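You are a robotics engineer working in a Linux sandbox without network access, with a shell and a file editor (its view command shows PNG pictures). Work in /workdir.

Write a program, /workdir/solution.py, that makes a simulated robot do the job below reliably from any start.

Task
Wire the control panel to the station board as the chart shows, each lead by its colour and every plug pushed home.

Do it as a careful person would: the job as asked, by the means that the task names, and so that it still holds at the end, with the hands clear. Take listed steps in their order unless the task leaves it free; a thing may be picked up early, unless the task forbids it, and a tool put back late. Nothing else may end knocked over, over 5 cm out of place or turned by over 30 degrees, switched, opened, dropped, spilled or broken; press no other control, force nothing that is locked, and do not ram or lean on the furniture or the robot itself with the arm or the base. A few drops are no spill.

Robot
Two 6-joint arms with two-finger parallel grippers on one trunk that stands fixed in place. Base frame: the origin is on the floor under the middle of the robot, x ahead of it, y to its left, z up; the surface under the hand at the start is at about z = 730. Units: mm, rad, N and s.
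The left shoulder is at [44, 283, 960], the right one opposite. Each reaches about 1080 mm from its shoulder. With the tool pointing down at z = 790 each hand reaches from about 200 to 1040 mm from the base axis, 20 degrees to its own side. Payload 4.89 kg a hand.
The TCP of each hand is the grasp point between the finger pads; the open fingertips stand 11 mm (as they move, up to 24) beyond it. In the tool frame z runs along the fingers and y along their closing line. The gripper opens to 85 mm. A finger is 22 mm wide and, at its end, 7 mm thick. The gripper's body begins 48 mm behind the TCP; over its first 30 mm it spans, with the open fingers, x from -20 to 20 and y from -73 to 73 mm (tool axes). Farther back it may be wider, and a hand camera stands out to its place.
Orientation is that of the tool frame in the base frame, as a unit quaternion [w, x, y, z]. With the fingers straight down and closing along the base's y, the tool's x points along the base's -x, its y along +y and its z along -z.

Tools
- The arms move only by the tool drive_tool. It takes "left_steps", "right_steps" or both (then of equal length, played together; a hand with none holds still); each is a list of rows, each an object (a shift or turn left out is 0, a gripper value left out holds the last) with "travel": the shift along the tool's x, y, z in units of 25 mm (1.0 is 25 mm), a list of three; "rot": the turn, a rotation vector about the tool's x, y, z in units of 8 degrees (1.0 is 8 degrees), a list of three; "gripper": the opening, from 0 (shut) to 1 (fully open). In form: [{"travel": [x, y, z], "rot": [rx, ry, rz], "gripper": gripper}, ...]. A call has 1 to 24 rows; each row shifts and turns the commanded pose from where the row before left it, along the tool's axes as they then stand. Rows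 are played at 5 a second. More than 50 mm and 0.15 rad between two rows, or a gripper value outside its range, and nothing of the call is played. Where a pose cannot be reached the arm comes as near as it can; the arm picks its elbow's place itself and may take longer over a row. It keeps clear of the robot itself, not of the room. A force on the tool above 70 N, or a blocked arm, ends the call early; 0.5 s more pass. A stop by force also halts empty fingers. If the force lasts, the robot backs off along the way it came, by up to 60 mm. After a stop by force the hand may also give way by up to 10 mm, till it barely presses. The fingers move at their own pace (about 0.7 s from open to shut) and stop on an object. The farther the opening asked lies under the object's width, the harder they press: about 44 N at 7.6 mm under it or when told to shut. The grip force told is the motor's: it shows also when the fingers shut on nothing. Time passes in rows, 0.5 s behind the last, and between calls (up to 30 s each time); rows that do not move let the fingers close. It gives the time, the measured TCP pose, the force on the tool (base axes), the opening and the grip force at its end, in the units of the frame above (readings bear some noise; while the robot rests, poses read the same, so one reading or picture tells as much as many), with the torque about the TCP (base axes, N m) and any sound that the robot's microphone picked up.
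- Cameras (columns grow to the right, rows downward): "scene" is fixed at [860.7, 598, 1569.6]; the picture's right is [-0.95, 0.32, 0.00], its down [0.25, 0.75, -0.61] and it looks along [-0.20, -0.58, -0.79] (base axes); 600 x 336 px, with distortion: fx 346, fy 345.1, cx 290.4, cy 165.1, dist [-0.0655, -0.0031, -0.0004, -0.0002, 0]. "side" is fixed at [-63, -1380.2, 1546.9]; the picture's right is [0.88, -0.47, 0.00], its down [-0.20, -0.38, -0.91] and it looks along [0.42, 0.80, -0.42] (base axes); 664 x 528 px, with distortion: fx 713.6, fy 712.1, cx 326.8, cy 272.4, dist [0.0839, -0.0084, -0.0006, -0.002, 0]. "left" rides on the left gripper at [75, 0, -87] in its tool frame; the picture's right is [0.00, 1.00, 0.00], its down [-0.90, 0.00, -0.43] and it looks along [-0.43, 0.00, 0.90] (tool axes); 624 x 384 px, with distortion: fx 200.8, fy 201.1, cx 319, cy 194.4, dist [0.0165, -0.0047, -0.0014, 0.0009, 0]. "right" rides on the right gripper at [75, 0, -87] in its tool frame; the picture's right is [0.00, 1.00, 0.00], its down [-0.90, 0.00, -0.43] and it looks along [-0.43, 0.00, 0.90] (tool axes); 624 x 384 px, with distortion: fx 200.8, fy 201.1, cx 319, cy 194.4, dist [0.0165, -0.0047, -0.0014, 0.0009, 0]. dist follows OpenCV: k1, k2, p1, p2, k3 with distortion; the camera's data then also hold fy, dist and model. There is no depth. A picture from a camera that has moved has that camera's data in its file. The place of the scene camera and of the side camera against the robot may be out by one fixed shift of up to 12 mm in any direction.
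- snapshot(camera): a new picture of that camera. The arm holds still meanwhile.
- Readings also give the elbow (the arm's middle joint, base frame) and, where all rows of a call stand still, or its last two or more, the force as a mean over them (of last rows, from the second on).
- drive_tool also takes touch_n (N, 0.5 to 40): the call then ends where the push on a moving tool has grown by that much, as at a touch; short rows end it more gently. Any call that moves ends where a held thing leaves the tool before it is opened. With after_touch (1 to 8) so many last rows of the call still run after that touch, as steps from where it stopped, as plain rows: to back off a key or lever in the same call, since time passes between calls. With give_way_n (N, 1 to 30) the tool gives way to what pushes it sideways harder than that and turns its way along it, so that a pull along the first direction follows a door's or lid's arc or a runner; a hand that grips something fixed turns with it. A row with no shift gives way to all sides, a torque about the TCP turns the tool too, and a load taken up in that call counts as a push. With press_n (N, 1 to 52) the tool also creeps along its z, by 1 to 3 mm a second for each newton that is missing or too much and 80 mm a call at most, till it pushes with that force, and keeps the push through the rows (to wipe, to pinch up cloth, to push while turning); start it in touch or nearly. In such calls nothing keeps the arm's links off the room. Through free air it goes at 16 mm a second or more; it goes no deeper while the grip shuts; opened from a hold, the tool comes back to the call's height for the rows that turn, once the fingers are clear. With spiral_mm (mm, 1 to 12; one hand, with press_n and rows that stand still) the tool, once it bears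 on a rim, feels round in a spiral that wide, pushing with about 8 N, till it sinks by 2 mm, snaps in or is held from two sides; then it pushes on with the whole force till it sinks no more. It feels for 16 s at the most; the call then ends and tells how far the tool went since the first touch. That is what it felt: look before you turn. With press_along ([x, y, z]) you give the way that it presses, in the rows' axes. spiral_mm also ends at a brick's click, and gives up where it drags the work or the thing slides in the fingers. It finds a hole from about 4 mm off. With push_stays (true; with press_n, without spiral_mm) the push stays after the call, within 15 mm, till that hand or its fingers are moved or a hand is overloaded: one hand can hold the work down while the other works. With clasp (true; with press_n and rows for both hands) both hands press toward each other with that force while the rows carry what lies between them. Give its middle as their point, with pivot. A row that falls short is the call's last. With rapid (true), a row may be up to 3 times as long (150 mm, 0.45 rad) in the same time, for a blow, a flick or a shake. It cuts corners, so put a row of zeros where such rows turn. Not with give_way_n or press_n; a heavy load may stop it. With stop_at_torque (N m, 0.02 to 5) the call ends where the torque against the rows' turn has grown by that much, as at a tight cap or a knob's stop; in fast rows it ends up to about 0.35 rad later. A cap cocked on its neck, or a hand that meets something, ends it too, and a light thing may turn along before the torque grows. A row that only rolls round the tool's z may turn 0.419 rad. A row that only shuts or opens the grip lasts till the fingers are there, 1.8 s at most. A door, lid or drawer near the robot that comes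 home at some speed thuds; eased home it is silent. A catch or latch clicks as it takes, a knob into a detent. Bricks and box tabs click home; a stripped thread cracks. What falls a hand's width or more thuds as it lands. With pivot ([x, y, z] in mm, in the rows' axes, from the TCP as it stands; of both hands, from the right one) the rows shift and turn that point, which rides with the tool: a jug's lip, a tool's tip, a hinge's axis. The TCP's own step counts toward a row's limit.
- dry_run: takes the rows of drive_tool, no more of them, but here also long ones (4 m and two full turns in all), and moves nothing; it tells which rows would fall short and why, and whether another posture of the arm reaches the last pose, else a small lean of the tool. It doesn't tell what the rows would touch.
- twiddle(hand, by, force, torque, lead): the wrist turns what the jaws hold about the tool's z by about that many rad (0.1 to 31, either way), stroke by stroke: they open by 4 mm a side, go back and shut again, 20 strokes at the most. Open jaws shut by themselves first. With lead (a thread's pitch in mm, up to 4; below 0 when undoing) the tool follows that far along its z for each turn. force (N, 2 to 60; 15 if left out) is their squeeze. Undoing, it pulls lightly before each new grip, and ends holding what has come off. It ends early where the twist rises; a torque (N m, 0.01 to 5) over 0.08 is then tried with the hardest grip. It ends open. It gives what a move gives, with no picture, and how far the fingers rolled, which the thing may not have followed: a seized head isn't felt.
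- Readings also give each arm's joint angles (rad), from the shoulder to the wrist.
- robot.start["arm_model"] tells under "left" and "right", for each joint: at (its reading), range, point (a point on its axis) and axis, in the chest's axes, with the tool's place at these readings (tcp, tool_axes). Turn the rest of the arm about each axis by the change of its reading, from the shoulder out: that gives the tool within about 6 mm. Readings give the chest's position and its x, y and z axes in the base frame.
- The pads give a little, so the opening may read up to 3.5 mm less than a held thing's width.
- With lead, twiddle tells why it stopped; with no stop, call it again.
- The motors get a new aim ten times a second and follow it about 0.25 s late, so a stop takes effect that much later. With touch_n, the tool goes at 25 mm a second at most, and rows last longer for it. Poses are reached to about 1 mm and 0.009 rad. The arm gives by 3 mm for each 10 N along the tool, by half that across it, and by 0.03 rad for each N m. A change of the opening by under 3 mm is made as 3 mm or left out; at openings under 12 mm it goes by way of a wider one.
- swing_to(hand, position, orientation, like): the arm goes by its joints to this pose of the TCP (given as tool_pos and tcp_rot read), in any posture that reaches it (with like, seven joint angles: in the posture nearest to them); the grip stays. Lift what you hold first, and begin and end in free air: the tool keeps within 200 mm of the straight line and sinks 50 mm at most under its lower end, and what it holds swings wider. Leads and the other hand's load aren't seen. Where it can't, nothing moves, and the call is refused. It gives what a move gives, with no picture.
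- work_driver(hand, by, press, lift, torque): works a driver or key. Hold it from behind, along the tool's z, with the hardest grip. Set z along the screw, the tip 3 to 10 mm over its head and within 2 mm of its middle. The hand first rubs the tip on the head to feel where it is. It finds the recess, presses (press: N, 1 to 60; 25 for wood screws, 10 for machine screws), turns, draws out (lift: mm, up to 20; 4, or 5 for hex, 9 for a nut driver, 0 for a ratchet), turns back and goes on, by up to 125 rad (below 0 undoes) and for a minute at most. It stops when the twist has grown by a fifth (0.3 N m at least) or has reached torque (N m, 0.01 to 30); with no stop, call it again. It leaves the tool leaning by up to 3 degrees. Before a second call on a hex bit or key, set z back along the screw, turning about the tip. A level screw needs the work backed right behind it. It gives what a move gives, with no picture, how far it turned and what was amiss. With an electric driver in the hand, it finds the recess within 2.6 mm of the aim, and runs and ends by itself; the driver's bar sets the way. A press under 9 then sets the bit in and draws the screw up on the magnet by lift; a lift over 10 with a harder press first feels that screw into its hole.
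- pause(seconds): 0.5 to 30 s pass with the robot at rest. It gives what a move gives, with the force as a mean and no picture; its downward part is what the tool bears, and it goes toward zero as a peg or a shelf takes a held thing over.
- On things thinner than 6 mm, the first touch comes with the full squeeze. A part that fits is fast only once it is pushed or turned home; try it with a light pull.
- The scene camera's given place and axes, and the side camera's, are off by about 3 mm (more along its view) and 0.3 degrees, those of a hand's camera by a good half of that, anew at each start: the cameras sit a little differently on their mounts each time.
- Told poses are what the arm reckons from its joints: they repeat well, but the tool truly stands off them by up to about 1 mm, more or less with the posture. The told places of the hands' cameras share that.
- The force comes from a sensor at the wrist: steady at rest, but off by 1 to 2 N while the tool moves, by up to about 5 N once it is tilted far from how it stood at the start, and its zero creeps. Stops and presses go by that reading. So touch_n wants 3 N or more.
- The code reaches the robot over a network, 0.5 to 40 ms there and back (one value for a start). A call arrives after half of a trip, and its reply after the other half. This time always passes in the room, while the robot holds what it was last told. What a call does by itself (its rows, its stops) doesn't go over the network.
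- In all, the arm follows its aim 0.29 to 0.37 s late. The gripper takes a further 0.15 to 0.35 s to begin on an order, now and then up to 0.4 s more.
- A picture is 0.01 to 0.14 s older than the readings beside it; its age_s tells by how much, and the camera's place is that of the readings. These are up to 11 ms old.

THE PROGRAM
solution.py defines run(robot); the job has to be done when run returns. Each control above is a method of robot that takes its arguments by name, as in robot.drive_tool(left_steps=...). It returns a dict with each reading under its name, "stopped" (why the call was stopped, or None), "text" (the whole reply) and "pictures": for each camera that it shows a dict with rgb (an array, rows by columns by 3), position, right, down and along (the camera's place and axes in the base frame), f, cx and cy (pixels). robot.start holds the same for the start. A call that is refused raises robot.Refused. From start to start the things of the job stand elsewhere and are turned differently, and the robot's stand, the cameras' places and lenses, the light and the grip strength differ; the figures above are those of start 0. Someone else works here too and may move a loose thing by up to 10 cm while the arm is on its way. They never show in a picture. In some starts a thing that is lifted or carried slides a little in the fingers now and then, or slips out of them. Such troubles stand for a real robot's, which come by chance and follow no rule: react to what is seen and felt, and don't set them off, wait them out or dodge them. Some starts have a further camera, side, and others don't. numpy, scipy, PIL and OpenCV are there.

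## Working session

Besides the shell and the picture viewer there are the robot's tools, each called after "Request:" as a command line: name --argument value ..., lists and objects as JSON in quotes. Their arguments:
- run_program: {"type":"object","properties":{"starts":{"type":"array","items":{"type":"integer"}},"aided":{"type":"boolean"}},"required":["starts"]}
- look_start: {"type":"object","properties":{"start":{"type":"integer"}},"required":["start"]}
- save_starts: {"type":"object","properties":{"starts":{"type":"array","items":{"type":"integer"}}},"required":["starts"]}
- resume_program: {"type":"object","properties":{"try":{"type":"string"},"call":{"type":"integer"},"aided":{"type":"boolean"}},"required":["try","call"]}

Start 0 reads:
time_s: 0.0
left_tool_pos: [609.0, 221.0, 1029.2]
left_tcp_rot: [0.001, 0.0, 1.0, -0.001]
left_force: [0.0, 0.0, 0.0]
left_wrist_torque: [0.0, 0.0, 0.0]
left_width: 85.1
left_grip_force: 0.0
left_joint angles: [0.117, 0.215, 0.0, 1.625, 1.841, 1.569, 0.117]
left_elbow: [148.9, 402.9, 1375.2]
right_tool_pos: [672.1, -360.4, 1054.6]
right_tcp_rot: [0.001, -0.001, 1.0, -0.002]
right_force: [0.0, 0.0, 0.0]
right_wrist_torque: [0.0, 0.0, 0.0]
right_width: 85.1
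right_grip_force: 0.1
right_joint angles: [-0.122, 0.274, 0.0, 1.484, 1.759, 1.573, -0.124]
right_elbow: [175.1, -427.1, 1369.1]
chest position: [0.1, 0.0, 959.9]
chest axes: [[1.0, 0.0004, 0.0], [-0.0004, 1.0, 0.0], [0.0, 0.0, 1.0]]
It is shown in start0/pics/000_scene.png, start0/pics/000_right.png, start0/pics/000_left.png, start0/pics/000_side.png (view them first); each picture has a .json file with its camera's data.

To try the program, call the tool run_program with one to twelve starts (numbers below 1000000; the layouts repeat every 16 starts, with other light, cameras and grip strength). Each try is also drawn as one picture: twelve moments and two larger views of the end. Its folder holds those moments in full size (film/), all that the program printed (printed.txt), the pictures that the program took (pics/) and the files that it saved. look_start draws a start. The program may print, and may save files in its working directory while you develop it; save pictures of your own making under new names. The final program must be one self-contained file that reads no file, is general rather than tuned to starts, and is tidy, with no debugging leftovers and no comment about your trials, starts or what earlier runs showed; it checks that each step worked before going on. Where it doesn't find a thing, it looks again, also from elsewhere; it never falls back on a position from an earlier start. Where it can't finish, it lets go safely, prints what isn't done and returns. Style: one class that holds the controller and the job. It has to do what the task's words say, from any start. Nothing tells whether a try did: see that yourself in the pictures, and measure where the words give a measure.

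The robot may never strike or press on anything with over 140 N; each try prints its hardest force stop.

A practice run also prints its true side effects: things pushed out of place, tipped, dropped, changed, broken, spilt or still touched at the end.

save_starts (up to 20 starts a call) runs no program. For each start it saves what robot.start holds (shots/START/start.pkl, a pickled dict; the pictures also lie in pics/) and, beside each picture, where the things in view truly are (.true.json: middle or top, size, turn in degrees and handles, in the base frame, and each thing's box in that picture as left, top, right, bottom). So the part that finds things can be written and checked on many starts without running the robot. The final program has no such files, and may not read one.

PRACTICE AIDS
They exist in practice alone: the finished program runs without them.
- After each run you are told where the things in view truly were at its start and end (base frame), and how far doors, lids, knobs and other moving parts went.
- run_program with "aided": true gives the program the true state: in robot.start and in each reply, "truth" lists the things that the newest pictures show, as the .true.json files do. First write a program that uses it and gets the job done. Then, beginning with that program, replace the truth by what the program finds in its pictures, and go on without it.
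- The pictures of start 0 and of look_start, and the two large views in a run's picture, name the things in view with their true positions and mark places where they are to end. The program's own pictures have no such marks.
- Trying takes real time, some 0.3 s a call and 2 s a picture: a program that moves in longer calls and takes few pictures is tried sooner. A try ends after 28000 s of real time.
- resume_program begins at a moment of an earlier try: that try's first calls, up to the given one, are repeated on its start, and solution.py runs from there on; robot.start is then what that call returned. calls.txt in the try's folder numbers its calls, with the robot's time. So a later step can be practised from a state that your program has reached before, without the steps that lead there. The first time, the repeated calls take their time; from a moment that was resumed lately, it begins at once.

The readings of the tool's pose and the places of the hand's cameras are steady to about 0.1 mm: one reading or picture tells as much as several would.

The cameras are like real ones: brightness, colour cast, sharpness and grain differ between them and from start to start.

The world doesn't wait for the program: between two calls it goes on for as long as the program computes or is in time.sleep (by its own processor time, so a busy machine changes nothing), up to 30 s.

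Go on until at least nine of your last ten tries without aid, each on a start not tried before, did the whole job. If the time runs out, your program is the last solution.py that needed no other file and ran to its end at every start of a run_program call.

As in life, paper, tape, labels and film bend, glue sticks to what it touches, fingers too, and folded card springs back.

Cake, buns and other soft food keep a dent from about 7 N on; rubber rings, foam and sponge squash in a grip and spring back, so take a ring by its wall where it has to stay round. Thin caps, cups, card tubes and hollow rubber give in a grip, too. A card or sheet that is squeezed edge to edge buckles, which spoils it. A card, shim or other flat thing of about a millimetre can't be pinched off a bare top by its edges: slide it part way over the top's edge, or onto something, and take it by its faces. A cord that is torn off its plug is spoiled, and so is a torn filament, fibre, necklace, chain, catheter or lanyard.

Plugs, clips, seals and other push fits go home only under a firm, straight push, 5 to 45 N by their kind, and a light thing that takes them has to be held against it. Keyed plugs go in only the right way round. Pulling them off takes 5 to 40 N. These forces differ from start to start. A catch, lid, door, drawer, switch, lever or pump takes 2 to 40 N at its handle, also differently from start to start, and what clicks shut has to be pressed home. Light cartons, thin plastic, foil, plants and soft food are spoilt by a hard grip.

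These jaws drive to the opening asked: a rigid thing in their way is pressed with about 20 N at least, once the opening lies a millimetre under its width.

```bash
cd /workdir; ls -laR . | head -50; cat start0/pics/*.json | head -150; nproc; free -g; python3 -V; pip list 2>/dev/null
```

```text
.:
total 16
drwxr-xr-x  4 agent agent 4096 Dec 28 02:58 .
drwxr-xr-x 22 root  root  4096 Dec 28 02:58 ..
drwxr-xr-x  2 agent agent 4096 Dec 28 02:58 pics
drwxr-xr-x  3 agent agent 4096 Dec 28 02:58 start0

./pics:
total 8
drwxr-xr-x 2 agent agent 4096 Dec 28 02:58 .
drwxr-xr-x 4 agent agent 4096 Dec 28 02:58 ..

./start0:
total 12
drwxr-xr-x 3 agent agent 4096 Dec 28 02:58 .
drwxr-xr-x 4 agent agent 4096 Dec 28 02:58 ..
drwxr-xr-x 2 agent agent 4096 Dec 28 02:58 pics

./start0/pics:
total 1504
drwxr-xr-x 2 agent agent   4096 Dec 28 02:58 .
drwxr-xr-x 3 agent agent   4096 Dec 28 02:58 ..
-rw-r--r-- 1 agent agent    273 Jan  1  1970 000_left.json
-rw-r--r-- 1 agent agent 331278 Jan  1  1970 000_left.png
-rw-r--r-- 1 agent agent    271 Jan  1  1970 000_right.json
-rw-r--r-- 1 agent agent 322766 Jan  1  1970 000_right.png
-rw-r--r-- 1 agent agent    276 Jan  1  1970 000_scene.json
-rw-r--r-- 1 agent agent 338959 Jan  1  1970 000_scene.png
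-rw-r--r-- 1 agent agent    276 Jan  1  1970 000_side.json
-rw-r--r-- 1 agent agent 520184 Jan  1  1970 000_side.png
{"position": [533.7, 221.0, 1115.7], "right": [-0.0001, 1.0, -0.0022], "down": [0.9027, 0.001, 0.4303], "along": [0.4303, -0.0019, -0.9027], "f": 200.8, "cx": 319.0, "cy": 194.4, "fy": 201.1, "dist": [0.0165, -0.0047, -0.0014, 0.0009, 0], "model": "radial", "age_s": 0.091}{"position": [597.1, -360.0, 1141.6], "right": [-0.0007, 1.0, -0.0037], "down": [0.9028, 0.0022, 0.43], "along": [0.43, -0.0029, -0.9028], "f": 200.8, "cx": 319.0, "cy": 194.4, "fy": 201.1, "dist": [0.0165, -0.0047, -0.0014, 0.0009, 0], "model": "radial", "age_s": 0.109}{"position": [860.7, 598.0, 1569.6], "right": [-0.9473, 0.3205, 0.0], "down": [0.253, 0.7478, -0.6139], "along": [-0.1967, -0.5815, -0.7894], "f": 346.0, "cx": 290.4, "cy": 165.1, "fy": 345.1, "dist": [-0.0655, -0.0031, -0.0004, -0.0002, 0], "model": "radial", "age_s": 0.079}{"position": [-63.0, -1380.2, 1546.9], "right": [0.8846, -0.4663, 0.0], "down": [-0.1979, -0.3754, -0.9055], "along": [0.4222, 0.801, -0.4244], "f": 713.6, "cx": 326.8, "cy": 272.4, "fy": 712.1, "dist": [0.0839, -0.0084, -0.0006, -0.002, 0], "model": "radial", "age_s": 0.079}2
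               total        used        free      shared  buff/cache   available
Mem:               3           0           3           0           0           3
Swap:              0           0           0
Python 3.13.15
```

View /workdir/start0/pics/000_scene.png

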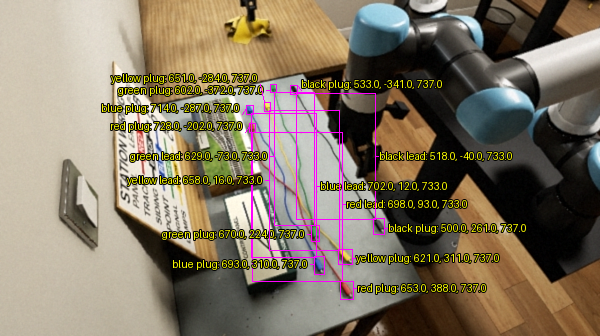

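View /workdir/start0/pics/000_right.png

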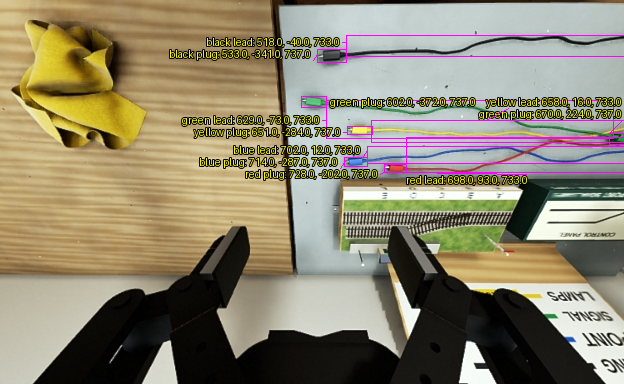

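View /workdir/start0/pics/000_left.png

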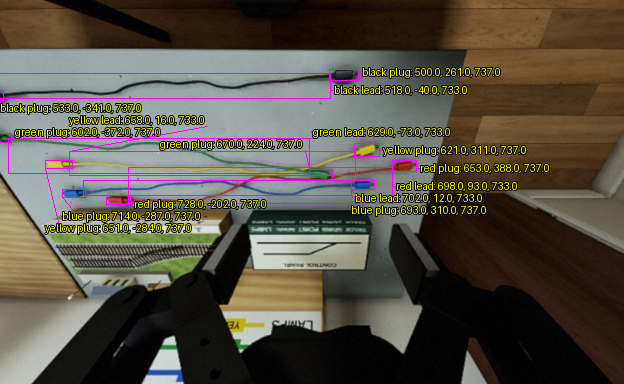

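View /workdir/start0/pics/000_side.png

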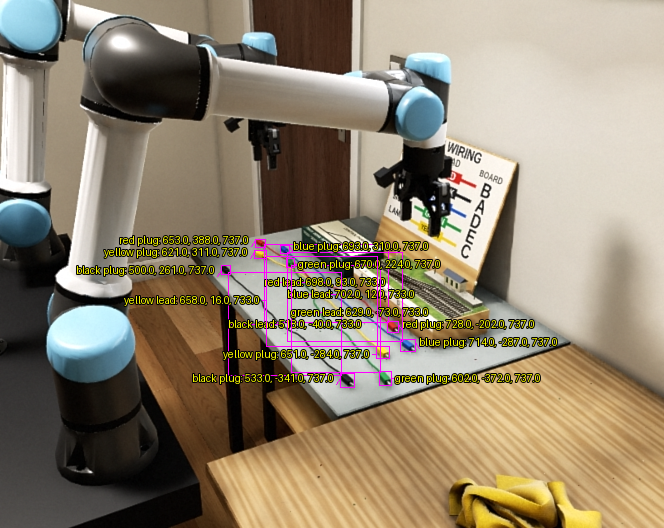

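Request:
save_starts --starts '[0,1,2,3,4,5,6,7,8,9,10,11,12,13,14,15]'

```text
shots/0: start.pkl, pics/000_scene.true.json, pics/000_right.true.json, pics/000_left.true.json, pics/000_side.true.json
shots/1: start.pkl, pics/000_scene.true.json, pics/000_right.true.json, pics/000_left.true.json, pics/000_side.true.json
shots/2: start.pkl, pics/000_scene.true.json, pics/000_right.true.json, pics/000_left.true.json, pics/000_side.true.json
shots/3: start.pkl, pics/000_scene.true.json, pics/000_right.true.json, pics/000_left.true.json, pics/000_side.true.json
shots/4: start.pkl, pics/000_scene.true.json, pics/000_right.true.json, pics/000_left.true.json, pics/000_side.true.json
shots/5: start.pkl, pics/000_scene.true.json, pics/000_right.true.json, pics/000_left.true.json, pics/000_side.true.json
shots/6: start.pkl, pics/000_scene.true.json, pics/000_right.true.json, pics/000_left.true.json, pics/000_side.true.json
shots/7: start.pkl, pics/000_scene.true.json, pics/000_right.true.json, pics/000_left.true.json, pics/000_side.true.json
shots/8: start.pkl, pics/000_scene.true.json, pics/000_right.true.json, pics/000_left.true.json, pics/000_side.true.json
shots/9: start.pkl, pics/000_scene.true.json, pics/000_right.true.json, pics/000_left.true.json, pics/000_side.true.json
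shots/10: start.pkl, pics/000_scene.true.json, pics/000_right.true.json, pics/000_left.true.json, pics/000_side.true.json
shots/11: start.pkl, pics/000_scene.true.json, pics/000_right.true.json, pics/000_left.true.json, pics/000_side.true.json
shots/12: start.pkl, pics/000_scene.true.json, pics/000_right.true.json, pics/000_left.true.json, pics/000_side.true.json
shots/13: start.pkl, pics/000_scene.true.json, pics/000_right.true.json, pics/000_left.true.json, pics/000_side.true.json
shots/14: start.pkl, pics/000_scene.true.json, pics/000_right.true.json, pics/000_left.true.json, pics/000_side.true.json
shots/15: start.pkl, pics/000_scene.true.json, pics/000_right.true.json, pics/000_left.true.json, pics/000_side.true.json
```

```bash
cd /workdir; ls -la shots/0 shots/0/pics; cat shots/0/pics/000_left.true.json; echo; python3 -c "
import pickle
s=pickle.load(open('shots/0/start.pkl','rb'))
for k,v in s.items():
    if k=='pictures':
        for c,p in v.items(): print(c,{a:(b if a!='rgb' else b.shape) for a,b in p.items()})
    else: print(k,':',v)
"; python3 -c "
import numpy,scipy,cv2,PIL;print(numpy.__version__,scipy.__version__,cv2.__version__,PIL.__version__)"; fc-list | head; ls /usr/share/fonts -R | head
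```

```text
shots/0:
total 3040
drwxr-xr-x  3 agent agent    4096 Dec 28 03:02 .
drwxr-xr-x 18 agent agent    4096 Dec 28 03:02 ..
drwxr-xr-x  2 agent agent    4096 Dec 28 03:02 pics
-rw-r--r--  1 agent agent 3099738 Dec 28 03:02 start.pkl

shots/0/pics:
total 1508
drwxr-xr-x 2 agent agent   4096 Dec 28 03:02 .
drwxr-xr-x 3 agent agent   4096 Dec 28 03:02 ..
-rw-r--r-- 1 agent agent    273 Jan  1  1970 000_left.json
-rw-r--r-- 1 agent agent 321061 Jan  1  1970 000_left.png
-rw-r--r-- 1 agent agent   2750 Jan  1  1970 000_left.true.json
-rw-r--r-- 1 agent agent    271 Jan  1  1970 000_right.json
-rw-r--r-- 1 agent agent 319027 Jan  1  1970 000_right.png
-rw-r--r-- 1 agent agent   2648 Jan  1  1970 000_right.true.json
-rw-r--r-- 1 agent agent    276 Jan  1  1970 000_scene.json
-rw-r--r-- 1 agent agent 332068 Jan  1  1970 000_scene.png
-rw-r--r-- 1 agent agent   2763 Jan  1  1970 000_scene.true.json
-rw-r--r-- 1 agent agent    276 Jan  1  1970 000_side.json
-rw-r--r-- 1 agent agent 521797 Jan  1  1970 000_side.png
-rw-r--r-- 1 agent agent   2769 Jan  1  1970 000_side.true.json
{"time_s": 0.0, "things": [{"name": "red lead", "centre": [698.0, 93.0, 733.0], "corners": [[657.0, 367.0, 737.0], [729.0, -181.0, 737.0], [729.0, -181.0, 737.0], [657.0, 367.0, 737.0]], "top_z": 737.0, "box": [128, 167, 392, 203]}, {"name": "red plug", "centre": [653.0, 388.0, 737.0], "size": [14.0, 14.0, 46.0], "yaw": -57.0, "tilt": 90, "foot_top_z": [730.0, 744.0], "box": [392, 160, 416, 171]}, {"name": "red plug", "centre": [728.0, -202.0, 737.0], "size": [14.0, 14.0, 46.0], "yaw": -23.0, "tilt": 90, "foot_top_z": [730.0, 744.0], "box": [106, 195, 130, 204]}, {"name": "black lead", "centre": [518.0, -40.0, 733.0], "corners": [[501.0, 239.0, 737.0], [532.0, -320.0, 737.0], [532.0, -320.0, 737.0],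 [501.0, 239.0, 737.0]], "top_z": 737.0, "box": [-1, 73, 330, 98]}, {"name": "black plug", "centre": [500.0, 261.0, 737.0], "size": [14.0, 14.0, 46.0], "yaw": -33.0, "tilt": 90, "foot_top_z": [730.0, 744.0], "box": [329, 69, 358, 80]}, {"name": "black plug", "centre": [533.0, -341.0, 737.0], "size": [14.0, 14.0, 46.0], "yaw": -124.0, "tilt": 90, "foot_top_z": [730.0, 744.0], "box": [-5, 91, 3, 100]}, {"name": "blue lead", "centre": [702.0, 12.0, 733.0], "corners": [[694.0, 289.0, 737.0], [712.0, -266.0, 737.0], [712.0, -266.0, 737.0], [694.0, 289.0, 737.0]], "top_z": 737.0, "box": [83, 180, 351, 195]}, {"name": "blue plug", "centre": [693.0, 310.0, 737.0], "size": [14.0, 14.0, 46.0], "yaw": -78.0, "tilt": 90, "foot_top_z": [730.0, 744.0], "box": [351, 180, 374, 189]}, {"name": "blue plug", "centre": [714.0, -287.0, 737.0], "size": [14.0, 14.0, 46.0], "yaw": -67.0, "tilt": 90, "foot_top_z": [730.0, 744.0], "box": [62, 189, 85, 197]}, {"name": "green lead", "centre": [629.0, -73.0, 733.0], "corners": [[604.0, -351.0, 737.0], [604.0, -351.0, 737.0], [667.0, 204.0, 737.0], [667.0, 204.0, 737.0]], "top_z": 737.0, "box": [8, 138, 309, 173]}, {"name": "green plug", "centre": [670.0, 224.0, 737.0], "size": [14.0, 14.0, 46.0], "yaw": -50.0, "tilt": 90, "foot_top_z": [730.0, 744.0], "box": [309, 169, 332, 180]}, {"name": "green plug", "centre": [602.0, -372.0, 737.0], "size": [14.0, 14.0, 46.0], "yaw": -86.0, "tilt": 90, "foot_top_z": [730.0, 744.0], "box": [-5, 133, 11, 142]}, {"name": "yellow lead", "centre": [658.0, 16.0, 733.0], "corners": [[628.0, 291.0, 737.0], [651.0, -263.0, 737.0], [651.0, -263.0, 737.0], [628.0, 291.0, 737.0]], "top_z": 737.0, "box": [69, 151, 355, 175]}, {"name": "yellow plug", "centre": [621.0, 311.0, 737.0], "size": [14.0, 14.0, 46.0], "yaw": 36.0, "tilt":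 90, "foot_top_z": [730.0, 744.0], "box": [354, 143, 379, 156]}, {"name": "yellow plug", "centre": [651.0, -284.0, 737.0], "size": [14.0, 14.0, 46.0], "yaw": -179.0, "tilt": 90, "foot_top_z": [730.0, 744.0], "box": [45, 160, 72, 168]}]}
stopped : None
text : time_s: 0.0
left_tool_pos: [609.0, 221.0, 1029.2]
left_tcp_rot: [0.001, 0.0, 1.0, -0.001]
left_force: [0.0, 0.0, 0.0]
left_wrist_torque: [0.0, 0.0, 0.0]
left_width: 85.1
left_grip_force: 0.0
left_joint angles: [0.117, 0.215, 0.0, 1.625, 1.841, 1.569, 0.117]
left_elbow: [148.9, 402.9, 1375.2]
right_tool_pos: [672.1, -360.4, 1054.6]
right_tcp_rot: [0.001, -0.001, 1.0, -0.002]
right_force: [0.0, 0.0, 0.0]
right_wrist_torque: [0.0, 0.0, 0.0]
right_width: 85.1
right_grip_force: 0.1
right_joint angles: [-0.122, 0.274, 0.0, 1.484, 1.759, 1.573, -0.124]
right_elbow: [175.1, -427.1, 1369.1]
chest position: [0.1, 0.0, 959.9]
chest axes: [[1.0, 0.0004, 0.0], [-0.0004, 1.0, 0.0], [0.0, 0.0, 1.0]]
time_s : 0.0
left_tool_pos : [609.0, 221.0, 1029.2]
left_tcp_rot : [0.001, 0.0, 1.0, -0.001]
left_force : [0.0, 0.0, 0.0]
left_wrist_torque : [0.0, 0.0, 0.0]
left_width : 85.1
left_grip_force : 0.0
left_joint angles : [0.117, 0.215, 0.0, 1.625, 1.841, 1.569, 0.117]
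left_elbow : [148.9, 402.9, 1375.2]
right_tool_pos : [672.1, -360.4, 1054.6]
right_tcp_rot : [0.001, -0.001, 1.0, -0.002]
right_force : [0.0, 0.0, 0.0]
right_wrist_torque : [0.0, 0.0, 0.0]
right_width : 85.1
right_grip_force : 0.1
right_joint angles : [-0.122, 0.274, 0.0, 1.484, 1.759, 1.573, -0.124]
right_elbow : [175.1, -427.1, 1369.1]
chest position : [0.1, 0.0, 959.9]
chest axes : [[1.0, 0.0004, 0.0], [-0.0004, 1.0, 0.0], [0.0, 0.0, 1.0]]
scene {'position': array([ 860.7,  598. , 1569.6]), 'right': array([-0.9473,  0.3205,  0.    ]), 'down': array([ 0.253 ,  0.7478, -0.6139]), 'along': array([-0.1967, -0.5815, -0.7894]), 'f': 346.0, 'cx': 290.4, 'cy': 165.1, 'fy': 345.1, 'dist': array([-0.0655, -0.0031, -0.0004, -0.0002,  0.    ]), 'model': 'radial', 'age_s': 0.079, 'rgb': (336, 600, 3)}
right {'position': array([ 597.1, -360. , 1141.6]), 'right': array([-7.0e-04,  1.0e+00, -3.7e-03]), 'down': array([0.9028, 0.0022, 0.43  ]), 'along': array([ 0.43  , -0.0029, -0.9028]), 'f': 200.8, 'cx': 319.0, 'cy': 194.4, 'fy': 201.1, 'dist': array([ 0.0165, -0.0047, -0.0014,  0.0009,  0.    ]), 'model': 'radial', 'age_s': 0.109, 'rgb': (384, 624, 3)}
left {'position': array([ 533.7,  221. , 1115.7]), 'right': array([-1.0e-04,  1.0e+00, -2.2e-03]), 'down': array([0.9027, 0.001 , 0.4303]), 'along': array([ 0.4303, -0.0019, -0.9027]), 'f': 200.8, 'cx': 319.0, 'cy': 194.4, 'fy': 201.1, 'dist': array([ 0.0165, -0.0047, -0.0014,  0.0009,  0.    ]), 'model': 'radial', 'age_s': 0.091, 'rgb': (384, 624, 3)}
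side {'position': array([  -63. , -1380.2,  1546.9]), 'right': array([ 0.8846, -0.4663,  0.    ]), 'down': array([-0.1979, -0.3754, -0.9055]), 'along': array([ 0.4222,  0.801 , -0.4244]), 'f': 713.6, 'cx': 326.8, 'cy': 272.4, 'fy': 712.1, 'dist': array([ 0.0839, -0.0084, -0.0006, -0.002 ,  0.    ]), 'model': 'radial', 'age_s': 0.079, 'rgb': (528, 664, 3)}
arm_model : {'left': {'at': [0.11624, 0.21415, 0.0, 1.62543, 1.8408, 1.56992, 0.11676], 'range': [[-2.96706, 2.96706], [-1.65806, 1.95477], [0.0, 0.0], [0.03491, 2.86234], [-1.15192, 4.76475], [-2.96706, 2.96706], [-3.05433, 3.05433]], 'point': [[60.0, 420.0, 0.0], [44.0, 282.9, 0.0], [44.0, 282.9, 0.0], [148.9, 402.6, 415.3], [524.3, 358.7, 311.2], [509.5, 232.6, 311.2], [609.0, 220.9, 211.3]], 'axis': [[0.0, 0.0, -1.0], [0.116, 0.9933, 0.0], [0.0, 0.0, 0.0], [0.116, 0.9933, 0.0], [-0.116, -0.9933, 0.0], [0.9933, -0.116, 0.0011], [-0.001, 0.001, 1.0]], 'slides': [False, False, False, False, False, False, False], 'tcp': [609.1, 220.8, 69.2], 'tool_axes': [[-1.0, -0.0004, -0.001], [-0.0004, 1.0, -0.001], [0.001, -0.001, -1.0]]}, 'right': {'at': [-0.122, 0.27332, 0.0, 1.48423, 1.75877, 1.57341, -0.12322], 'range': [[-2.96706, 2.96706], [-1.65806, 1.95477], [0.0, 0.0], [0.03491, 2.86234], [-1.15192, 4.76475], [-2.96706, 2.96706], [-3.05433, 3.05433]], 'point': [[60.0, -420.0, 0.0], [76.8, -283.0, 0.0], [76.8, -283.0, 0.0], [174.7, -427.0, 409.2], [557.1, -473.9, 336.4], [572.5, -347.8, 336.4], [671.9, -360.3, 236.6]], 'axis': [[0.0, 0.0, 1.0], [0.1217, 0.9926, 0.0], [0.0, 0.0, 0.0], [0.1217, 0.9926, 0.0], [-0.1217, -0.9926, 0.0], [-0.9926, 0.1217, -0.0012], [0.0009, -0.0027, -1.0]], 'slides': [False, False, False, False, False, False, False], 'tcp': [672.0, -360.7, 94.5], 'tool_axes': [[-1.0, -0.0012, -0.0009], [-0.0012, 1.0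, -0.0027], [0.0009, -0.0027, -1.0]]}}
2.3.5 1.16.1 4.12.0 12.3.0bash: fc-list: command not found
ls: cannot access '/usr/share/fonts': No such file or directory
```

```bash
cd /workdir; mkdir -p v; cat > mont.py <<'E'
import cv2,numpy as np,sys
def mont(files,cols,out,scale=1):
    ims=[cv2.imread(f) if isinstance(f,str) else f for f in files]
    ims=[cv2.resize(i,None,fx=scale,fy=scale,interpolation=cv2.INTER_CUBIC if scale>1 else cv2.INTER_AREA) for i in ims]
    h=max(i.shape[0] for i in ims);w=max(i.shape[1] for i in ims)
    rows=(len(ims)+cols-1)//cols
    M=np.zeros((rows*h,cols*w,3),np.uint8)
    for k,i in enumerate(ims):
        M[k//cols*h:k//cols*h+i.shape[0],k%cols*w:k%cols*w+i.shape[1]]=i
    cv2.imwrite(out,M)
if __name__=='__main__':
    mont(sys.argv[4:],int(sys.argv[1]),sys.argv[3],float(sys.argv[2]))
E
python3 mont.py 3 1 v/a.png shots/{0,1,2,3,4,5,6,7,8}/pics/000_left.png
python3 mont.py 3 1 v/b.png shots/{0,1,2,3,4,5,6,7,8,9,10,11}/pics/000_scene.png
python3 mont.py 2 1.5 v/c.png shots/0/pics/000_{left,right,scene,side}.png
```

```text
(no output)
```

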